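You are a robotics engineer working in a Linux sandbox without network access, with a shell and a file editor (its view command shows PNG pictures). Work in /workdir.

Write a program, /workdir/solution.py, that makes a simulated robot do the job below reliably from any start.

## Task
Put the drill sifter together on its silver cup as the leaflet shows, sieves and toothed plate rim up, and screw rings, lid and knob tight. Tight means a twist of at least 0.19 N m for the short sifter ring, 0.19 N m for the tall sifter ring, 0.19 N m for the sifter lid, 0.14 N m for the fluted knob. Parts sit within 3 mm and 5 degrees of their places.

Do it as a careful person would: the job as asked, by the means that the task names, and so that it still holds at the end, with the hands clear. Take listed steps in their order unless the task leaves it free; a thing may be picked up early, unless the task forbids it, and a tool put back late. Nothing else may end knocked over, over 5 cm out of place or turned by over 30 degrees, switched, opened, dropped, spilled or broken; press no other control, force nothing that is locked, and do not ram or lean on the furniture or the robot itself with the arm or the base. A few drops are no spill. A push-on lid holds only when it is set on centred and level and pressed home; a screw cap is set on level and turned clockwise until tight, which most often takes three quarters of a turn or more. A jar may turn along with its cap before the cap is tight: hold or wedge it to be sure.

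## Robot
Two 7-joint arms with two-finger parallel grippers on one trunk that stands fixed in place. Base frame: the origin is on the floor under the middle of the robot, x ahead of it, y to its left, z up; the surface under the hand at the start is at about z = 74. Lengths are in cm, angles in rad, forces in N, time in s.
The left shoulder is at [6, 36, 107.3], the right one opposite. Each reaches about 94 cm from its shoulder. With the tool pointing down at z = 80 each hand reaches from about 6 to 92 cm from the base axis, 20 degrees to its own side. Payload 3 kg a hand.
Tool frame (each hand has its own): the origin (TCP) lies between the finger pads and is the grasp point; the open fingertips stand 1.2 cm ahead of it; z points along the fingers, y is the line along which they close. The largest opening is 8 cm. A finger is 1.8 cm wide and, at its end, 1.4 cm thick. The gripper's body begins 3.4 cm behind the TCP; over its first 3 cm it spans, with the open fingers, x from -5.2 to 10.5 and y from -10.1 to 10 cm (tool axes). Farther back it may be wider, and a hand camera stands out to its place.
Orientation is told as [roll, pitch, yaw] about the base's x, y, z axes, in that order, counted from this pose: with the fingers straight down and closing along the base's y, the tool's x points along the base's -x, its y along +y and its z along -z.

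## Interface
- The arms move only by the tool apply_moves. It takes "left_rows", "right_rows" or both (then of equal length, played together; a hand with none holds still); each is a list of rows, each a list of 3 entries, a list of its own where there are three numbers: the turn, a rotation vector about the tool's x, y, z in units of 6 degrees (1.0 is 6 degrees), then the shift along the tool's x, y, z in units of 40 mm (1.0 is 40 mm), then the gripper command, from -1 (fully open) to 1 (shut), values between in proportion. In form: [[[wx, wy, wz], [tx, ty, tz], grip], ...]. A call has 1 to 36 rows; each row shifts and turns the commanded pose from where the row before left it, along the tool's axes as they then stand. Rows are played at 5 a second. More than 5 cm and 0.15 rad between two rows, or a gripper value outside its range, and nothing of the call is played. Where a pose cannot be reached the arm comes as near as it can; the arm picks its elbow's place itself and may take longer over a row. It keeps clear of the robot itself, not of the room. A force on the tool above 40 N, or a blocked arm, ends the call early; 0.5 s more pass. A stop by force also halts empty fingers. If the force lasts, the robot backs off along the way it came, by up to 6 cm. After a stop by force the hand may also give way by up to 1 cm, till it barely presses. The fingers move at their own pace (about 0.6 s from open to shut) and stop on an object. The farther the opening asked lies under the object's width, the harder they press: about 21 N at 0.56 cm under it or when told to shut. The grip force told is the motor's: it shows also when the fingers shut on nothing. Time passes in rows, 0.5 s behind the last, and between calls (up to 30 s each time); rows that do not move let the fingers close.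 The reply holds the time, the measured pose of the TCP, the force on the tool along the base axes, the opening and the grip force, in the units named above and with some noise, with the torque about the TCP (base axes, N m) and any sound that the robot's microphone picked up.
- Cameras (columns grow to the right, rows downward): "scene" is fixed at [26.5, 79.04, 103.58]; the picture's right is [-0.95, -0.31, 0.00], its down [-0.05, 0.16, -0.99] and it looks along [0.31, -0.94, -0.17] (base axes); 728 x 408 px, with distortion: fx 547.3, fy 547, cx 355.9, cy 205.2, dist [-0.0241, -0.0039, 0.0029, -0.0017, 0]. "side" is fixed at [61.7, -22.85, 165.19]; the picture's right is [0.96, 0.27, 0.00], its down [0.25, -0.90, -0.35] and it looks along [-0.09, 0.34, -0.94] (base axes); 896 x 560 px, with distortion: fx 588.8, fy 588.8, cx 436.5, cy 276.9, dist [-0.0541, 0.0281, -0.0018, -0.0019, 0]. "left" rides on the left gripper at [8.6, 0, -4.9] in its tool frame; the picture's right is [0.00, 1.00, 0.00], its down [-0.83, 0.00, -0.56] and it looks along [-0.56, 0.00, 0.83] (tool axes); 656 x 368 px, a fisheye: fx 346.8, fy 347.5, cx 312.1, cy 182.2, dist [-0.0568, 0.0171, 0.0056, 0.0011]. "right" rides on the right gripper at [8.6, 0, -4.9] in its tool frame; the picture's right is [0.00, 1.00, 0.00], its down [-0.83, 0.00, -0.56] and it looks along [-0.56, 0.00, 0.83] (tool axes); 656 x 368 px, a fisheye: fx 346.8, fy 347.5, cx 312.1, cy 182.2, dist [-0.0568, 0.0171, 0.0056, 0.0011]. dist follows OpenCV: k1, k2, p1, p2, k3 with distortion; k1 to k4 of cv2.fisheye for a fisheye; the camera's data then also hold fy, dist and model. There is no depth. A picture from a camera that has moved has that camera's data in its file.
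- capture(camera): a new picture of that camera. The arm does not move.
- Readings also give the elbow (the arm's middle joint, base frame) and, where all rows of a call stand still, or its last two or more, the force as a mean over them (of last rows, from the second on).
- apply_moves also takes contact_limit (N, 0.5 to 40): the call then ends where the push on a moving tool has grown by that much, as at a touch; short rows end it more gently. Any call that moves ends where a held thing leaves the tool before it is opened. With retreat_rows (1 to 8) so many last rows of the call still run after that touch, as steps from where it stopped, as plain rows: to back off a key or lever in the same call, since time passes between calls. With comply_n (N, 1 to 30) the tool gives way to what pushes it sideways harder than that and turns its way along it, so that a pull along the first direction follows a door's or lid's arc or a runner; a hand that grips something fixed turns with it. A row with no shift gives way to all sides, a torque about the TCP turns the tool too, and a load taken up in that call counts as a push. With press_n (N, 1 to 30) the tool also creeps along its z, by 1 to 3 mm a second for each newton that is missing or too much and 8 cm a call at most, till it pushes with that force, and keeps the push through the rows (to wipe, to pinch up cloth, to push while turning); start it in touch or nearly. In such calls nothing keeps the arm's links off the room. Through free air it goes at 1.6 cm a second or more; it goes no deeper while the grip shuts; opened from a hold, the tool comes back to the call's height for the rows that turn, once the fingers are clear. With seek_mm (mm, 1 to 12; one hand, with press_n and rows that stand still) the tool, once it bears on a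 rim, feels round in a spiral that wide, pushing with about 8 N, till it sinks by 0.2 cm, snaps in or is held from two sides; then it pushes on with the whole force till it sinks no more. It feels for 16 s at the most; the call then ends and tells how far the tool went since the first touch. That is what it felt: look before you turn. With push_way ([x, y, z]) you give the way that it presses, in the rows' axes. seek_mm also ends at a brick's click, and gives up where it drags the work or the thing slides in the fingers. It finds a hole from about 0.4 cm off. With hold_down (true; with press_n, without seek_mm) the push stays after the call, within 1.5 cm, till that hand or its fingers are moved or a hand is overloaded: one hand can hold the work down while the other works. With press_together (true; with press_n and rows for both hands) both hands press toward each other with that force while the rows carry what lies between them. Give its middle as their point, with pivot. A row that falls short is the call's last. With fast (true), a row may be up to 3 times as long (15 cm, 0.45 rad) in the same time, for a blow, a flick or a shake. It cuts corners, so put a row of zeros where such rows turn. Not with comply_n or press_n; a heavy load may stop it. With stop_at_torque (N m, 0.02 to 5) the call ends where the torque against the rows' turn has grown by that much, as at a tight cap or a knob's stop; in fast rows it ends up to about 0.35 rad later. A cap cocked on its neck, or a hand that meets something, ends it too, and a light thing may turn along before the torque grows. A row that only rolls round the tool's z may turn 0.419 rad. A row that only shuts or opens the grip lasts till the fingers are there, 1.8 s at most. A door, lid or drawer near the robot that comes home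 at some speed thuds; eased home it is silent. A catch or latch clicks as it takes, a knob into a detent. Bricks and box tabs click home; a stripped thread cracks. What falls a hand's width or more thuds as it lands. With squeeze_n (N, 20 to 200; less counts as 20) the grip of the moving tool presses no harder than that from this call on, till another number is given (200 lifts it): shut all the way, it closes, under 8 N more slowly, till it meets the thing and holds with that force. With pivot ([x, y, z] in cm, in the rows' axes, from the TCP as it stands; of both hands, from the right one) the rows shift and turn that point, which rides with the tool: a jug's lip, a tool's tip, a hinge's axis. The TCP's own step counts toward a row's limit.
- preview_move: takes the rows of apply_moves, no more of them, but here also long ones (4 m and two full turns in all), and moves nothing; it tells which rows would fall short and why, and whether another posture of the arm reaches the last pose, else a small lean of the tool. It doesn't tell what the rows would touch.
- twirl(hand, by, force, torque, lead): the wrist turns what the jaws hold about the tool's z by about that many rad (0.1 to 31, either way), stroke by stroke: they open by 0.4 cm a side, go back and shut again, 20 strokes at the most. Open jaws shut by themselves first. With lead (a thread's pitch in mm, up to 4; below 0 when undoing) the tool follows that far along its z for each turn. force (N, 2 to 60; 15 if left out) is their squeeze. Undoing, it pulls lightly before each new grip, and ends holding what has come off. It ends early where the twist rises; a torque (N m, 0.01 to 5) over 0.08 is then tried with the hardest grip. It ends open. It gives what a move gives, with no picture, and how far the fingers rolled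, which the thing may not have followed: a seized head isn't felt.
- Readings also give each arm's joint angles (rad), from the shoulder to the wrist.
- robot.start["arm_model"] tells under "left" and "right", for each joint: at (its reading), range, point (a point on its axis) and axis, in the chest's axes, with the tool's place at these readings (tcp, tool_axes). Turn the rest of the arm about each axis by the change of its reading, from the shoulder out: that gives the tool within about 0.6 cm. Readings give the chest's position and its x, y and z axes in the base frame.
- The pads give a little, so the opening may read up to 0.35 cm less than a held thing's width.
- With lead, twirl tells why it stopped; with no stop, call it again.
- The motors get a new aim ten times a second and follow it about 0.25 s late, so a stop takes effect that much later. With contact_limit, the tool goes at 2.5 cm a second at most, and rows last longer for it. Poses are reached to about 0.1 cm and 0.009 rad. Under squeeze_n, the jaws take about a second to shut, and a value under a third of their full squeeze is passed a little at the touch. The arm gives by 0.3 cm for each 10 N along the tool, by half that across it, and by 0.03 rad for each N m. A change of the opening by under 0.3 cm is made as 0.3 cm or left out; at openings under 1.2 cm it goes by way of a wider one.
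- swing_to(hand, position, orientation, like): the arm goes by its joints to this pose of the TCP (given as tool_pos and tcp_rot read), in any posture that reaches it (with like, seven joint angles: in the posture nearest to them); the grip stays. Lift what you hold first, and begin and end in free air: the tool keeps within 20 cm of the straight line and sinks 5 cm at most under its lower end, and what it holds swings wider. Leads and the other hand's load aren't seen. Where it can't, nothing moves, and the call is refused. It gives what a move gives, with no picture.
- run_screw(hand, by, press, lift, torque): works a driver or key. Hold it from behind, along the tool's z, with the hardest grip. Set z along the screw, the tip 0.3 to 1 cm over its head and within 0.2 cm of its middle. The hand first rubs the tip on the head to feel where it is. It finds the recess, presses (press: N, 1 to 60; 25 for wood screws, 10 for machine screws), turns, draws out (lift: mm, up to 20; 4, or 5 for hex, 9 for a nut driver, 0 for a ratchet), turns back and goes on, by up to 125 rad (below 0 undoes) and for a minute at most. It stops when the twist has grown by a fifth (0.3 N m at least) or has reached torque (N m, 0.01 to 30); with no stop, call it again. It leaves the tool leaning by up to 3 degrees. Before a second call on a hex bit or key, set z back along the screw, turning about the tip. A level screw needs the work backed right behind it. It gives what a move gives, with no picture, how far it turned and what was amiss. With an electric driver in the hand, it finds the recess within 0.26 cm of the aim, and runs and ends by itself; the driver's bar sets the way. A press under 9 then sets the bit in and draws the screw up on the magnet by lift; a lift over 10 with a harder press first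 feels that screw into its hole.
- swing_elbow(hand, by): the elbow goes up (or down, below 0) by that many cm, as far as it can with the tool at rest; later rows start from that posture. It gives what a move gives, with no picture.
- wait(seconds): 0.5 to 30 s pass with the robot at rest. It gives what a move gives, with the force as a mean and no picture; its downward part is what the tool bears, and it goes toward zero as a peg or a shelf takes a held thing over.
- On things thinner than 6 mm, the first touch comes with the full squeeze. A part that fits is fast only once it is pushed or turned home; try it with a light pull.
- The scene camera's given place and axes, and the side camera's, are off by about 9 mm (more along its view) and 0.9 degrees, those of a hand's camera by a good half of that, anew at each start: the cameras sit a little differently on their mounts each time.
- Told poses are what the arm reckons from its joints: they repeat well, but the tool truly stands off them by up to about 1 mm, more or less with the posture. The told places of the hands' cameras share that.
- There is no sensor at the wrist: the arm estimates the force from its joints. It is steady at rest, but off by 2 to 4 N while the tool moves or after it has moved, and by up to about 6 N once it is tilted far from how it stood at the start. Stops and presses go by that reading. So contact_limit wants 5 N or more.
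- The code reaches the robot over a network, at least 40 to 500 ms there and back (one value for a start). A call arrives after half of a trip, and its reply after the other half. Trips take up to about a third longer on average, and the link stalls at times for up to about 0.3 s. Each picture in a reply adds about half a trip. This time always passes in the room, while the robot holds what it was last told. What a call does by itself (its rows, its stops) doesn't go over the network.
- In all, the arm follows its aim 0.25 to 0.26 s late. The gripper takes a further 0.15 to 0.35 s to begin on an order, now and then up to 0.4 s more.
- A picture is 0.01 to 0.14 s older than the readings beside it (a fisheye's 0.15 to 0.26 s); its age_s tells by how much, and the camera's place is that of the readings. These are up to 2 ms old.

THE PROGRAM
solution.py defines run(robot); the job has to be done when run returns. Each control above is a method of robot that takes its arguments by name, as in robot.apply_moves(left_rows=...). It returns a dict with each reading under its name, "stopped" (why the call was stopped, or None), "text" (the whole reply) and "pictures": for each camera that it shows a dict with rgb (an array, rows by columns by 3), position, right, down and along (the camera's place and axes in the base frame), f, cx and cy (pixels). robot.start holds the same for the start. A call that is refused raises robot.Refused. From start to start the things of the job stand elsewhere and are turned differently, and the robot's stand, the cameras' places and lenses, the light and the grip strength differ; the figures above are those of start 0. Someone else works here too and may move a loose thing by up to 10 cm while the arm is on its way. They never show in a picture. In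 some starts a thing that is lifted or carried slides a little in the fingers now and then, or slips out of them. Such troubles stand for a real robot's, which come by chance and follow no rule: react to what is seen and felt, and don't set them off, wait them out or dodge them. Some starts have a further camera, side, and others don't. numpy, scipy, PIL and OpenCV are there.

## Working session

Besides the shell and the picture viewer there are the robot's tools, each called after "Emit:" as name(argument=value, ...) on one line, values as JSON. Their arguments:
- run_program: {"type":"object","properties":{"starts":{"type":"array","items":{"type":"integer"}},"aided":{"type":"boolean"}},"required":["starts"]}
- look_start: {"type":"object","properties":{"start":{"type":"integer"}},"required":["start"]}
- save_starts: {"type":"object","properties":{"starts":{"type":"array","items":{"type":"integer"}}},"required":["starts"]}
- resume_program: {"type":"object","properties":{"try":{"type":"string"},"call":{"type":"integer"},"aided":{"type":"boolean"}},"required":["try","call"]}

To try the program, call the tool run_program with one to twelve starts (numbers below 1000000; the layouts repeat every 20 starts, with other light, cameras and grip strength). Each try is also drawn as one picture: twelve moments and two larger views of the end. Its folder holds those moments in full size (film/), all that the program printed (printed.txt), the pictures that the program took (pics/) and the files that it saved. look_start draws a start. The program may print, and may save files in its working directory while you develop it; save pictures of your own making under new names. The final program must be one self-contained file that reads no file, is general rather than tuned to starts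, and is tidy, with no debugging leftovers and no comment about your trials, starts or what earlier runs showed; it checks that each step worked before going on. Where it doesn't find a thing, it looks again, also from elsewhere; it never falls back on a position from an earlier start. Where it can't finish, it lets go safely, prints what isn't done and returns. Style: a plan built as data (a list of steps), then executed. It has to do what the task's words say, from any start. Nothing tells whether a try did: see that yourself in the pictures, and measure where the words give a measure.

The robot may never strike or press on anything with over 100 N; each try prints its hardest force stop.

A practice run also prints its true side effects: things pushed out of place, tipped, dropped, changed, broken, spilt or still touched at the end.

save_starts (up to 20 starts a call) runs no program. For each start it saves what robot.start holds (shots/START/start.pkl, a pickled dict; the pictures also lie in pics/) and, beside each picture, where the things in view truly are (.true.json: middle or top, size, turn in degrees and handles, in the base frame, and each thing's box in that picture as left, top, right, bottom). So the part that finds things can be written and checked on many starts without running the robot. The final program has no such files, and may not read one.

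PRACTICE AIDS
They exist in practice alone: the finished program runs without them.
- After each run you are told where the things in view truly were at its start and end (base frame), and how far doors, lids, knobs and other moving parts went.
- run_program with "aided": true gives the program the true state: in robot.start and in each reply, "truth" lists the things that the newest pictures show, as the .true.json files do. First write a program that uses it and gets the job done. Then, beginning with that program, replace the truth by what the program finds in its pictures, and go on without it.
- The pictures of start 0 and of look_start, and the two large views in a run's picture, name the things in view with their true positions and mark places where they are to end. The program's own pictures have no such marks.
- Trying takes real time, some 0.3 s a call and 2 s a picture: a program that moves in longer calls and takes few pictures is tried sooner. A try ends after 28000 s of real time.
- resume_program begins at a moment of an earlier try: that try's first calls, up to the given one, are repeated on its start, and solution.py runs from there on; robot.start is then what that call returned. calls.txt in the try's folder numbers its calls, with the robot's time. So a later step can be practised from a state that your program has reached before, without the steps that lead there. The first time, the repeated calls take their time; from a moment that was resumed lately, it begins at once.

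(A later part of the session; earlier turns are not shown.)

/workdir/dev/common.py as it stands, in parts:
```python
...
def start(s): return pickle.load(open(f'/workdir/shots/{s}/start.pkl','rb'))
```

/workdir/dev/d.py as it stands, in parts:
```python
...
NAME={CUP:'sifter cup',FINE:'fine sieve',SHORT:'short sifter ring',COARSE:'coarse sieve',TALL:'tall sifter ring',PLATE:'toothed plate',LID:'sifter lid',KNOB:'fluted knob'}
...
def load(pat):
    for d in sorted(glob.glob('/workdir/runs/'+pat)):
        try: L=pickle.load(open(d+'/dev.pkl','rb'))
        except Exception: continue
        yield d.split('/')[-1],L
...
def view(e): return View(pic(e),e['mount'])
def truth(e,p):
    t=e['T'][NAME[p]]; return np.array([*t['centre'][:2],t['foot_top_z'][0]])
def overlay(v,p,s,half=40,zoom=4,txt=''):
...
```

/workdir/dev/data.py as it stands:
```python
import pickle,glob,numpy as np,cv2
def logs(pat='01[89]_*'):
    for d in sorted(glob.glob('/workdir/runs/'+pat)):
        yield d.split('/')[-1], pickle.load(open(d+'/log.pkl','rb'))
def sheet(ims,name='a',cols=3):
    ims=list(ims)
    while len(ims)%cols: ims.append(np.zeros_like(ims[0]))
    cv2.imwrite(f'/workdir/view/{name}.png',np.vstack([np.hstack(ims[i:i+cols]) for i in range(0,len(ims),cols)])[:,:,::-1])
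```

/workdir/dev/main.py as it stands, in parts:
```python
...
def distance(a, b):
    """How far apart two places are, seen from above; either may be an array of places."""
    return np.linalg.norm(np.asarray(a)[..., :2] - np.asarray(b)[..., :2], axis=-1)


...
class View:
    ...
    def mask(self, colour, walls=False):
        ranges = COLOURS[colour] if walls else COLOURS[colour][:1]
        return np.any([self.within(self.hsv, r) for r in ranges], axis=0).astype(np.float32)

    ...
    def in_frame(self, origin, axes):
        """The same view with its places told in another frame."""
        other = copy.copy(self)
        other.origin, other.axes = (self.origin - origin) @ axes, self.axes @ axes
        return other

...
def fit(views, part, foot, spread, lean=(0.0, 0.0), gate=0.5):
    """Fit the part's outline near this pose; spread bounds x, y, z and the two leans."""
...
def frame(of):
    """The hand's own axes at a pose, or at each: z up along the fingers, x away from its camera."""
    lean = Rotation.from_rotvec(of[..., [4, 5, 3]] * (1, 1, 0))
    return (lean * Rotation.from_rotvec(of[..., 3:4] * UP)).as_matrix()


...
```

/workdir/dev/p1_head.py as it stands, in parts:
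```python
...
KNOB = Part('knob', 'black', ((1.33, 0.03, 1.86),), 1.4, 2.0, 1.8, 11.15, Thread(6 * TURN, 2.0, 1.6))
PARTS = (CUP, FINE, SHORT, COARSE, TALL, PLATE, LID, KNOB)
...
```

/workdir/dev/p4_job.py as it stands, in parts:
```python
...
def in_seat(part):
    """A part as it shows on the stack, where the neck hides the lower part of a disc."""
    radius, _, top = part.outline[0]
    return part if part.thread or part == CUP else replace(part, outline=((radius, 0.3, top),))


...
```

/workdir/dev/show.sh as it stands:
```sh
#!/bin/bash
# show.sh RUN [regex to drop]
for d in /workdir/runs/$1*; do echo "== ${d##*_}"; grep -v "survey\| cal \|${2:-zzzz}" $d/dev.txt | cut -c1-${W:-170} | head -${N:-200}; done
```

```bash
cd /workdir/dev && cat > u19.py <<'E'
from d import *
ims=[]
for name,L in load('030_*'):
    for e in L:
        if e['kind']=='pic' and 'sits' in e['at']:
            p=PARTS[len(e['built'])]; v=view(e); z=74+p.seat+(.6 if p.thread else 0); t=truth(e,p)
            level=fit([v],in_seat(p),(*t[:2],z),(1,1,.02,0,0),gate=.9); s=fit([v],in_seat(p),level.foot,(.5,.5,.3,.1,.1))
            ok=s.cover>.55 and abs(s.foot[2]-z)<.5 and np.linalg.norm(s.lean)<.12
            if p==KNOB or not ok or np.linalg.norm(s.lean)>.07:
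                print(name,p.name,ok,(level.foot-t).round(2),round(level.cover,2),(s.foot-t).round(2),s.lean.round(2),round(s.cover,2),e['T'][NAME[p]]['tilt'])
                ims.append(overlay(v,in_seat(p),s,half=55,zoom=3))
sheet(ims,'a',4)
E
python u19.py
```

```text
030_start10 short ring False [-0.   -0.08  0.88] 0.5 [0.44 0.5  0.67] [ 0.25 -0.21] 1.0 14
030_start15 knob False [-0.12  0.06  0.06] 1.0 [-0.14  0.1   0.25] [-0.11 -0.06] 1.0 0
030_start17 knob False [-0.1   0.15  0.06] 1.0 [-0.13  0.13  0.25] [ 0.1  -0.11] 1.0 0
030_start18 knob True [-0.11 -0.17  0.06] 1.0 [-0.11 -0.18  0.17] [ 0.05 -0.09] 1.0 0
030_start2 knob False [-0.09 -0.09  0.07] 0.91 [-0.12 -0.09  0.23] [-0.09 -0.12] 0.99 0
030_start36 knob False [ 0.04 -0.02  0.07] 0.82 [-0.06  0.04  0.4 ] [-0.1  -0.13] 1.0 0
```

View /workdir/view/a.png

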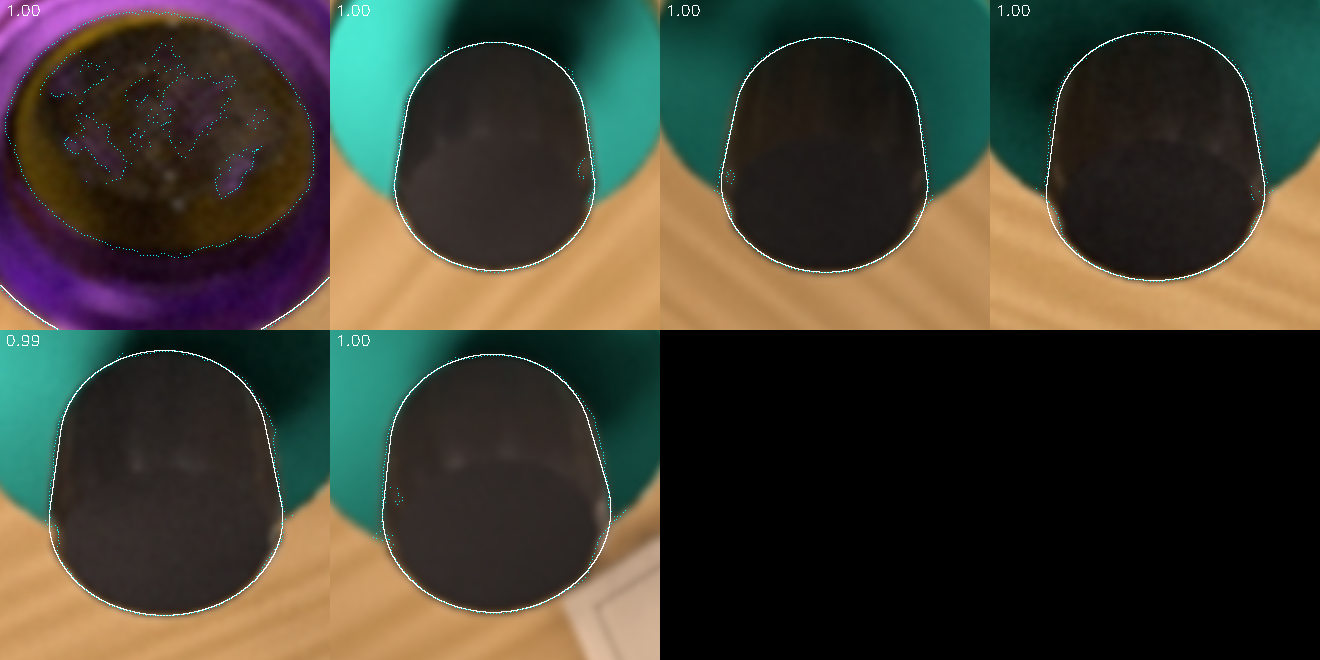

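```bash
cd /workdir/dev && W=330 ./show.sh 030_start15 "  s2[29]" | sed -n '/DONE short/,/PUT tall/p'; W=200 ./show.sh 030_start10 "zzz" | sed -n '/PUT fine/,/DONE short/p'; python - <<'E'
from d import *
for name,L in load('030_start15'):
    for e in L:
        if e['kind']=='move' and 128<e['n']<142: s=e['side']; print(e['n'],e['at'][-2:],s,e['r'][s+'_tool_pos'],e['r'][s+'_tcp_rot'],e['r'][s+'_joint angles'],e['r'][s+'_elbow'],e['r'][s+'_width'])
import pickle,glob
st=pickle.load(open(glob.glob('/workdir/shots/*/start.pkl')[0],'rb'))
for s in('left','right'):
    m=st['arm_model'][s]; print(s,[j['range'] for j in (m['joints'] if isinstance(m,dict) else m)])
E
```

```text
[133 t286] DONE short [41.9, -23.8] z77.4 t0 y-88 shor+0 site [41.81, -23.72] cup[41.9, -23.8] z74.0 t0 y-37
   ! call 136 ['take', 'close_fingers', 'lower'] None ['right hand out of reach, approached as far as the arm can: row 5 (row 5: joint 1, 2 at its end (1 is at the shoulder); short by 0.6 cm and 0.0 rad)']
put_on: the coarse sieve could not be gripped
[151 t320] grip right coarse sieve [57.14, 7.24, 74.0] coarse[57.1, 7.3] z74.0 t0 y107 w 4.26 lean -0.0 pitch 0.0
[156 t332]   peck True off [-0.0, -0.0] z 80.0 t 0 0 est 80.03
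[157 t334] seat right est [41.84, -23.62, 80.03] coarse[41.9, -23.7] z80.0 t0 y110 cup[41.9, -23.7] z74.0 t0 y-37 under short [41.9, -23.7] z77.4 t0 y-88
[159 t335] sits True [41.78, -23.63] coarse[41.9, -23.7] z80.0 t0 y110
[159 t335] PUT coarse[41.9, -23.7] z80.0 t0 y110 site [41.78, -23.63] cup[41.9, -23.7] z74.0 t0 y-37
put_on: the tall ring may not stand upright
[181 t375] examined tall ring [61.81, 25.01, 76.05] [0.01, 0.01, 1.0] [61.9, 25.0, 76.0] tall r[61.9, 25.0] z74.0 t0 y-25
[185 t388] grip left tall ring [61.77, 24.98, 74.02] tall r[61.8, 25.0] z74.0 t0 y-25 w 5.54 lean -0.15 pitch 0.15
[189 t398] release ['set_down', '<lambda>'] [52.04, 16.03, 76.98, 1.41, -0.15, 0.02]
[190 t400] shifted [52.03, 15.95, 74.0] tall r[52.1, 16.0] z74.0 t0 y-37
[194 t411] grip left tall ring [51.99, 15.98, 74.0] tall r[52.0, 15.9] z74.0 t0 y-37 w 5.55 lean 0.0 pitch 0.0
[199 t423]   peck False off [-0.1, 0.1] z 80.8 t 0 0 est 80.81
[200 t425] seat left est [41.75, -23.59, 80.81] tall r[41.9, -23.7] z80.4 t0 y-39 cup[41.9, -23.7] z74.0 t0 y-37 under coarse[41.9, -23.6] z80.0 t0 y109
[202 t426] sits True [41.77, -23.61] tall r[41.9, -23.7] z80.4 t0 y-39
[202 t426] PUT tall r[41.9, -23.7] z80.4 t0 y-39 site [41.77, -23.61] cup[41.9, -23.7] z74.0 t0 y-37
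[47 t92] PUT fine s[59.3, 15.1] z77.6 t0 y-100 site [59.28, 15.04] cup[59.2, 15.1] z74.0 t0 y-30
[51 t100] grip right short ring [63.9, -6.93, 74.0] short [63.9, -7.0] z74.0 t0 y-32 w 5.51 lean 0.0 pitch 0.0
[56 t109]   peck False off [-0.2, -0.1] z 78.4 t 0 0 est 78.43
[57 t111] seat right est [59.19, 14.87, 78.43] short [58.9, 14.5] z77.1 t14 y-35 cup[59.3, 15.1] z74.0 t0 y-30 under fine s[59.2, 15.1] z77.6 t0 y-100
[59 t112] sits False [58.9, 14.42] short [58.9, 14.5] z77.1 t14 y-35
[70 t130] examined short ring [58.97, 14.59, 79.27] [-0.13, -0.22, 0.97] [58.9, 14.5, 79.2] short [58.9, 14.5] z77.1 t14 y-35
[74 t147] grip left short ring [59.19, 14.96, 77.86] short [59.0, 14.5] z77.1 t14 y-35 w 5.54 lean 0.11 pitch 0.15
   ^ call 75 ['move', 'note']: short sifter ring in hand [-0.07, -0.0, -0.54, 0.0] -> [0.1, -0.04, -0.71, 0.93]
   ^ call 76 ['move', 'note']: short sifter ring in hand [0.1, -0.04, -0.71, 0.93] -> [0.19, 0.04, -0.7, 0.13]
[78 t158] release ['set_down', '<lambda>'] [51.96, 5.88, 76.23, 0.04, 0.01, -0.11]
[79 t160] shifted [52.03, 5.89, 74.0] short [52.2, 5.9] z74.0 t0 y92
[89 t172] examined short ring [52.2, 5.91, 75.58] [0.01, -0.03, 1.0] [52.2, 5.9, 75.5] short [52.2, 5.9] z74.0 t0 y92
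put_on: the short ring did not stay in its seat
[102 t199] grip left short ring [52.2, 5.9, 74.0] short [52.2, 5.9] z74.0 t0 y92 w 5.51 lean -0.0 pitch 0.0
[107 t208]   peck False off [-0.1, -0.1] z 78.3 t 0 0 est 78.32
[108 t210] seat left est [59.27, 14.98, 78.32] short [59.0, 14.7] z78.0 t0 y64 cup[59.0, 14.7] z74.0 t0 y-29 under fine s[59.0, 14.8] z77.6 t0 y-97
[110 t211] sits True [59.11, 14.79] short [59.0, 14.7] z78.0 t0 y64
[110 t211] PUT short [59.0, 14.7] z78.0 t0 y64 site [59.11, 14.79] cup[59.0, 14.7] z74.0 t0 y-29
[116 t220]   s22 a5.2 r0.88 h0.57 turned0.9 shor-55 e [-0.0, 0.0] cupyaw -29.0 0.25 T
[122 t232]   s22 a5.2 r5.20 h0.41 turned6.1 shor+7 e [-0.0, -0.1] cupyaw -29.0 0.25 
[128 t246]   s22 a5.2 r5.20 h0.24 turned11.3 shor+72 e [0.1, -0.1] cupyaw -31.0 0.25 
[134 t259]   s22 a5.2 r5.20 h0.08 turned16.5 shor+136 e [0.0, 0.1] cupyaw -32.0 0.25 
[140 t271]   s22 a2.4 r2.37 h0.00 turned18.8 shor+15 e [0.0, 0.1] cupyaw -46.0 0.25 
[146 t279]   s29 a1.0 r0.03 h0.02 turned18.9 shor+10 e [-0.1, -0.0] cupyaw -45.0 0.21 T
[152 t288]   s29 a1.0 r1.00 h-0.01 turned19.9 shor+7 e [-0.1, -0.0] cupyaw -99.0  
[158 t296]   s29 a1.0 r0.02 h0.02 turned19.9 shor+7 e [0.0, -0.0] cupyaw -103.0 0.21 T
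[158 t296] DONE short [59.5, 14.8] z77.4 t0 y-3 shor+7 site [59.45, 14.8] cup[59.5, 14.8] z74.0 t0 y-103
129 ['travel', 'move'] right [41.74, -23.83, 84.26] [-0.004, 0.0, 0.827] [2.288, -0.054, -1.998, 2.794, -0.164, 0.328, -0.38] [15.01, -34.91, 138.7] 3.63
131 ['screw_tight', 'stroke'] right [41.89, -23.58, 81.75] [0.004, 0.0, 0.827] [2.426, -0.225, -2.232, 2.747, -0.606, 0.309, -0.063] [19.3, -39.0, 137.01] 3.61
132 ['stroke', 'press'] right [41.86, -23.61, 81.75] [0.002, 0.0, 0.777] [2.426, -0.225, -2.234, 2.749, -0.613, 0.307, -0.007] [19.3, -39.0, 137.01] 3.63
133 ['screw_tight', 'stroke'] right [41.86, -23.55, 84.16] [0.002, -0.002, 0.775] [2.155, -0.108, -1.894, 2.782, -0.304, 0.339, -0.229] [15.81, -36.68, 138.4] 3.63
134 ['travel', 'move'] right [57.16, 7.13, 80.82] [-0.002, 0.0, 0.283] [2.857, -1.723, -1.571, 1.621, -1.723, 1.58, 1.054] [38.31, -36.8, 102.49] 5.83
136 ['close_fingers', 'lower'] right [57.08, 7.09, 79.02] [-0.002, 0.0, 0.274] [2.857, -1.737, -1.599, 1.618, -1.738, 1.552, 1.061] [38.19, -36.8, 101.89] 5.83
137 ['close_fingers', 'grip'] right [57.08, 7.09, 79.04] [-0.002, 0.0, 0.274] [2.857, -1.735, -1.599, 1.618, -1.738, 1.552, 1.061] [38.19, -36.8, 101.89] 0.0
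138 ['close_fingers', 'grip'] right [57.11, 7.05, 79.04] [-0.002, 0.0, 0.276] [2.855, -1.735, -1.599, 1.618, -1.737, 1.552, 1.061] [38.19, -36.9, 101.91] 5.83
139 ['recover', 'let_go'] right [57.11, 7.04, 83.04] [-0.002, 0.0, 0.276] [2.855, -1.571, -1.648, 1.634, -1.576, 1.496, 1.073] [38.6, -36.99, 106.7] 5.83
140 ['travel', 'move'] right [46.06, -19.98, 107.94] [0.0, 0.332, -0.002] [2.075, -1.326, -1.185, 2.107, -0.843, 1.892, 1.211] [27.12, -58.51, 117.98] 5.83Traceback (most recent call last):
  File "<stdin>", line 8, in <module>
KeyError: 'joints'
```

```bash
cd /workdir/dev && python - <<'E'
from d import *
import pickle,glob
st=pickle.load(open(glob.glob('/workdir/shots/*/start.pkl')[0],'rb'))
for s in('left','right'):
    m=st['arm_model'][s]; print(s,{k:(v if k not in('point','axis') else '') for k,v in m.items()} if isinstance(m,dict) else m)
for name,L in list(load('02[235]_*'))+list(load('030_*')):
    out=[]
    for s,sg in(('left',1),('right',-1)):
        M=[e for e in L if e['kind']=='move' and e['side']==s and 'stroke' in e['at']]
        if not M: continue
        q=np.array([e['r'][s+'_joint angles'] for e in M]); d=np.array([distance(e['r'][s+'_tool_pos'],(6,36*sg)) for e in M]); el=np.array([e['r'][s+'_elbow'] for e in M])
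        out.append(f"{s[0]} d{d.min():.0f}-{d.max():.0f} q1 {q[:,0].min():.1f}..{q[:,0].max():.1f} q3 {q[:,2].min():.1f}..{q[:,2].max():.1f} q6 {q[:,5].min():.1f} elz{el[:,2].min():.0f}")
    print(name,*out,sep=' | ')
E
```

```text
left {'at': [-0.13334, -0.18727, 0.03334, 2.36335, 0.00733, 0.96534, -0.10472], 'range': [[-2.86234, 2.86234], [-1.72788, 1.72788], [-2.86234, 2.86234], [0.10472, 3.03687], [-2.86234, 2.86234], [-0.57596, 3.12414], [-3.64774, 2.07694]], 'point': '', 'axis': '', 'slides': [False, False, False, False, False, False, False], 'tcp': [53.07, 40.68, -3.18], 'tool_axes': [[-1.0, 0.0, -0.0001], [0.0, 1.0, 0.0002], [0.0001, 0.0002, -1.0]]}
right {'at': [0.23527, 0.18553, 0.07173, 2.0375, -0.01641, 0.91926, 0.31695], 'range': [[-2.86234, 2.86234], [-1.72788, 1.72788], [-2.86234, 2.86234], [0.10472, 3.03687], [-2.86234, 2.86234], [-0.57596, 3.12414], [-3.64774, 2.07694]], 'point': '', 'axis': '', 'slides': [False, False, False, False, False, False, False], 'tcp': [61.57, -18.53, -7.9], 'tool_axes': [[-1.0, 0.0012, 0.0002], [0.0012, 1.0, 0.0002], [-0.0002, 0.0002, -1.0]]}
022_start0
022_start1 | r d41-43 q1 -0.0..1.5 q3 -0.9..0.5 q6 0.3 elz135
022_start24
022_start3 | r d56-57 q1 -0.3..1.0 q3 -0.4..0.8 q6 0.5 elz129
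022_start34 | l d52-53 q1 -0.5..0.5 q3 -0.0..1.0 q6 0.5 elz129
022_start36
022_start5 | l d55-57 q1 -0.4..0.7 q3 -0.1..0.9 q6 0.5 elz127
022_start7 | l d47-48 q1 -0.5..0.5 q3 0.1..1.1 q6 0.4 elz130
023_start0 | r d58-70 q1 0.1..1.3 q3 -0.5..0.7 q6 0.6 elz126
023_start1 | r d39-42 q1 0.0..1.8 q3 -1.1..0.5 q6 0.3 elz134
023_start24 | l d72-73 q1 0.3..0.9 q3 -0.0..0.8 q6 0.8 elz117
023_start34 | l d52-56 q1 -0.7..0.5 q3 -0.0..1.2 q6 0.5 elz128 | r d66-68 q1 0.1..1.0 q3 -0.3..0.8 q6 0.8 elz125
023_start5 | l d57-59 q1 -0.4..0.6 q3 -0.1..1.0 q6 0.5 elz126 | r d64-72 q1 -0.0..1.1 q3 -0.4..0.8 q6 0.7 elz124
023_start7 | l d47-52 q1 -0.6..0.5 q3 0.1..1.2 q6 0.4 elz128 | r d57-59 q1 0.2..1.4 q3 -0.6..0.6 q6 0.6 elz132
025_start10 | l d57-62 q1 -0.5..0.5 q3 -0.2..1.0 q6 0.5 elz126
025_start11 | l d73-76 q1 0.1..0.8 q3 -0.2..0.8 q6 0.9 elz119 | r d62-71 q1 -0.3..0.8 q3 -0.4..0.8 q6 0.6 elz125
025_start12 | l d67-73 q1 -0.1..0.8 q3 -0.1..0.9 q6 0.8 elz122 | r d55-61 q1 -0.3..1.1 q3 -0.6..0.9 q6 0.5 elz130
025_start13 | l d70-76 q1 0.2..0.9 q3 -0.1..0.8 q6 0.8 elz119 | r d51-53 q1 -0.2..1.3 q3 -1.0..0.5 q6 0.6 elz135
025_start15 | r d38-39 q1 -2.1..-1.1 q3 1.7..2.5 q6 0.3 elz129
025_start17 | r d47-49 q1 -0.1..1.4 q3 -0.9..0.4 q6 0.4 elz133
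025_start18 | r d51-53 q1 -0.5..1.0 q3 -0.5..1.0 q6 0.4 elz131
025_start19 | l d66-75 q1 -0.1..0.7 q3 -0.1..0.9 q6 0.7 elz121
025_start2 | l d54-71 q1 -0.4..0.6 q3 -0.0..1.0 q6 0.5 elz124
025_start6
025_start8 | l d51-52 q1 -0.6..0.5 q3 -0.1..1.1 q6 0.4 elz129
025_start9 | l d64-69 q1 -0.2..0.8 q3 -0.2..0.9 q6 0.7 elz124 | r d58-63 q1 -0.3..0.9 q3 -0.3..1.0 q6 0.5 elz127
030_start10 | l d57-58 q1 -0.7..1.0 q3 -0.6..1.2 q6 0.5 elz126
030_start15 | l d69-72 q1 0.4..1.3 q3 -0.3..0.9 q6 0.8 elz121 | r d37-38 q1 -0.2..2.9 q3 -2.6..0.5 q6 0.3 elz137
030_start17 | l d50-51 q1 -0.9..1.0 q3 -0.5..1.3 q6 0.5 elz129 | r d66-68 q1 -0.1..1.1 q3 -0.3..1.2 q6 0.7 elz122
030_start18 | l d63-65 q1 0.2..1.5 q3 -0.7..0.8 q6 0.7 elz127 | r d49-50 q1 -0.6..1.9 q3 -1.4..1.0 q6 0.4 elz131
030_start2 | l d52-61 q1 -0.6..1.2 q3 -0.6..1.2 q6 0.4 elz128
030_start36 | r d58-60 q1 -0.2..1.1 q3 -0.7..0.6 q6 0.6 elz129
030_start6 | l d53-56 q1 -0.7..0.4 q3 -0.1..1.2 q6 0.5 elz128
030_start8
```

```bash
cd /workdir/dev && cat > u20.py <<'E'
from d import *
for name,L in load('030_start36'):
    g=[e for e in L if e['kind']=='pic' and 328<e['n']<350]
    print([(e['n'],e['tool'].round(1).tolist()[:4]) for e in g])
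    ims=[]
    for e in g:
        v=view(e); im=np.clip(v.rgb*300,0,255).astype(np.uint8); m=v.mask('black')>0
        im[m]=(im[m]*.5+np.array([120,0,0])).astype(np.uint8); ims.append(cv2.resize(im,None,fx=.66,fy=.66))
    sheet(ims,'a',3)
E
python u20.py
```

```text
[(330, [60.6, -11.7, 101.7, -0.4]), (332, [60.6, -11.8, 93.6, -1.6]), (334, [58.8, -16.4, 93.6, -0.4]), (336, [62.2, -7.0, 93.7, -0.4]), (338, [60.5, -11.7, 93.6, 0.8]), (341, [73.9, -7.5, 94.4, 0.2]), (343, [74.0, -7.5, 93.6, -0.4]), (345, [75.0, -12.4, 93.5, 0.2]), (347, [73.0, -2.6, 93.5, 0.2]), (349, [71.2, -10.4, 91.5, 0.8])]
```

View /workdir/view/a.png

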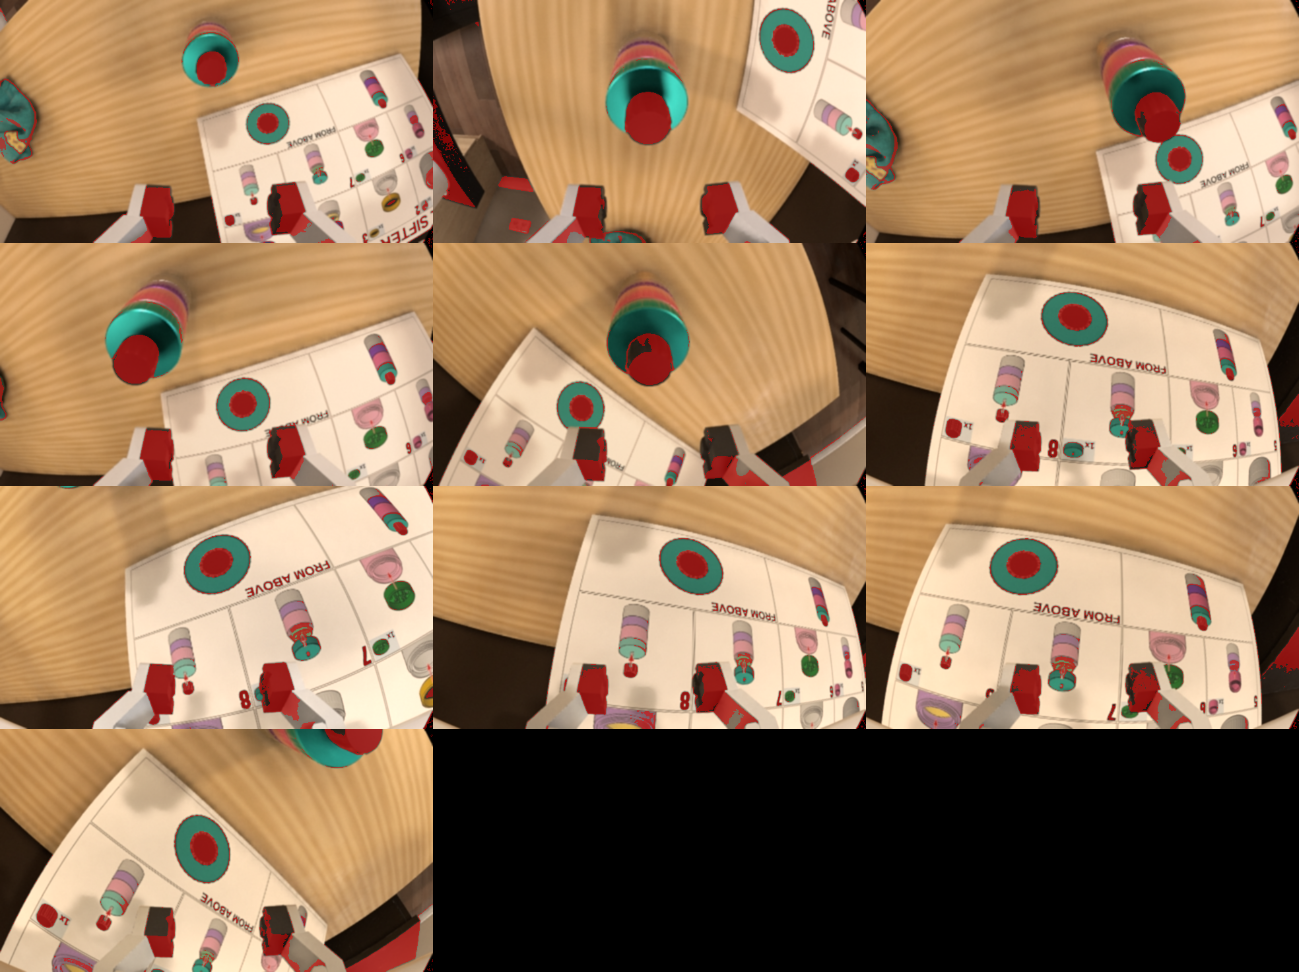

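```bash
cd /workdir/dev && cat > u21.py <<'E'
from d import *
ims=[]
for name,L in list(load('02[35]_*'))+list(load('030_*')):
    g=[e for e in L if e['kind']=='pic' and e['grasp'] and e['grasp'][0]=='knob' and 'seat' in e['at']+['seat']*('look_at_stack' in e['at'])]
    if len(g)<2: continue
    out=[]
    for i,e in enumerate(g[:2]):
        now=e['tool']; v=view(e).in_frame(now[:3],frame(now)); t=e['T']['fluted knob']; tr=(np.array(t['centre'])-now[:3])@frame(now)
        foot=np.array(e['grasp'][1],float)
        if i==0: s=fit([v],KNOB,foot,(.5,.2,.5,0,.15),gate=.6); s0=fit([v],KNOB,foot,(0,.2,.5,0,0),gate=.6); t0=tr
        else:
            a=fit([v],KNOB,s.foot,(.5,.2,.5,0,.15),s.lean,gate=.6); b=fit([v],KNOB,s0.foot,(0,.2,.5,0,0),gate=.6)
            print(name,'true',(tr-t0).round(2),t['tilt'],'free',(a.foot-s.foot).round(2),(a.lean-s.lean).round(2)[1],'z only',(b.foot-s0.foot).round(2)[1:],round(s0.cover,2),round(b.cover,2),'z0',(s0.foot-foot).round(2)[2])
            ims.append(overlay(v,KNOB,b,half=70,zoom=2))
sheet(ims[-10:],'a',5)
E
python u21.py
```

```text
023_start0 true [ 0.03  0.04 -0.01] 1 free [-2.75  0.49  1.94] 0.14 z only [0.06 0.07] 0.41 0.25 z0 -0.05
023_start34 true [0.05 0.05 0.02] 0 free [-0.12 -0.01  0.07] 0.01 z only [-0.01 -0.04] 0.43 0.47 z0 0.07
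023_start5 true [ 0.03  0.07 -0.06] 0 free [-0.06 -0.    0.01] 0.01 z only [-0.01 -0.03] 0.64 0.63 z0 0.05
023_start7 true [-0.01  0.06  0.01] 1 free [-0.18  0.2   0.01] 0.02 z only [ 0.22 -0.09] 0.68 0.68 z0 0.13
025_start11 true [-0.05  0.01  0.04] 0 free [-0.07  0.05  0.05] 0.04 z only [0.05 0.01] 0.67 0.74 z0 0.04
025_start12 true [ 0.07 -0.05 -0.04] 0 free [-0.11 -0.01  0.08] -0.01 z only [-0.   -0.02] 0.43 0.42 z0 0.04
025_start13 true [-0.01  0.08  0.04] 0 free [-0.08  0.03  0.03] 0.03 z only [ 0.04 -0.02] 0.53 0.54 z0 0.02
025_start19 true [-0.04 -0.02  0.02] 0 free [ 0.34  0.1  -0.2 ] -0.09 z only [ 0.03 -0.02] 0.44 0.42 z0 -0.03
025_start2 true [-0.04  0.05 -0.04] 1 free [-0.2   0.08 -0.14] 0.61 z only [0.01 0.04] 0.33 0.35 z0 -0.02
025_start9 true [-0.08 -0.03  0.07] 0 free [-0.06 -0.01  0.04] 0.02 z only [-0.  0.] 0.48 0.42 z0 0.0
030_start10 true [ 0.04 -0.08 -0.24] 0 free [-0.15 -0.04 -0.2 ] 0.05 z only [-0.04 -0.29] 0.68 0.63 z0 0.01
030_start15 true [-0.07 -0.06 -0.02] 0 free [ 0.    0.01 -0.03] -0.0 z only [ 0.01 -0.01] 0.54 0.66 z0 -0.03
030_start17 true [-0.01  0.01  0.01] 0 free [-0.13 -0.    0.07] 0.04 z only [-0.01 -0.04] 0.66 0.5 z0 0.13
030_start18 true [ 0.05 -0.03  0.  ] 0 free [-0.07  0.03  0.07] 0.0 z only [0.05 0.01] 0.39 0.37 z0 -0.03
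030_start2 true [ 0.03 -0.04  0.02] 0 free [-0.08  0.02  0.19] -0.07 z only [0.02 0.05] 0.33 0.38 z0 -0.02
030_start36 true [0.01 0.03 0.03] 0 free [ 0.04  0.02 -0.02] -0.01 z only [ 0.01 -0.  ] 0.53 0.42 z0 0.06
030_start6 true [ 0.05  0.12 -0.33] 1 free [-0.06  0.06 -0.33] 0.04 z only [ 0.1  -0.31] 0.57 0.69 z0 0.02
```

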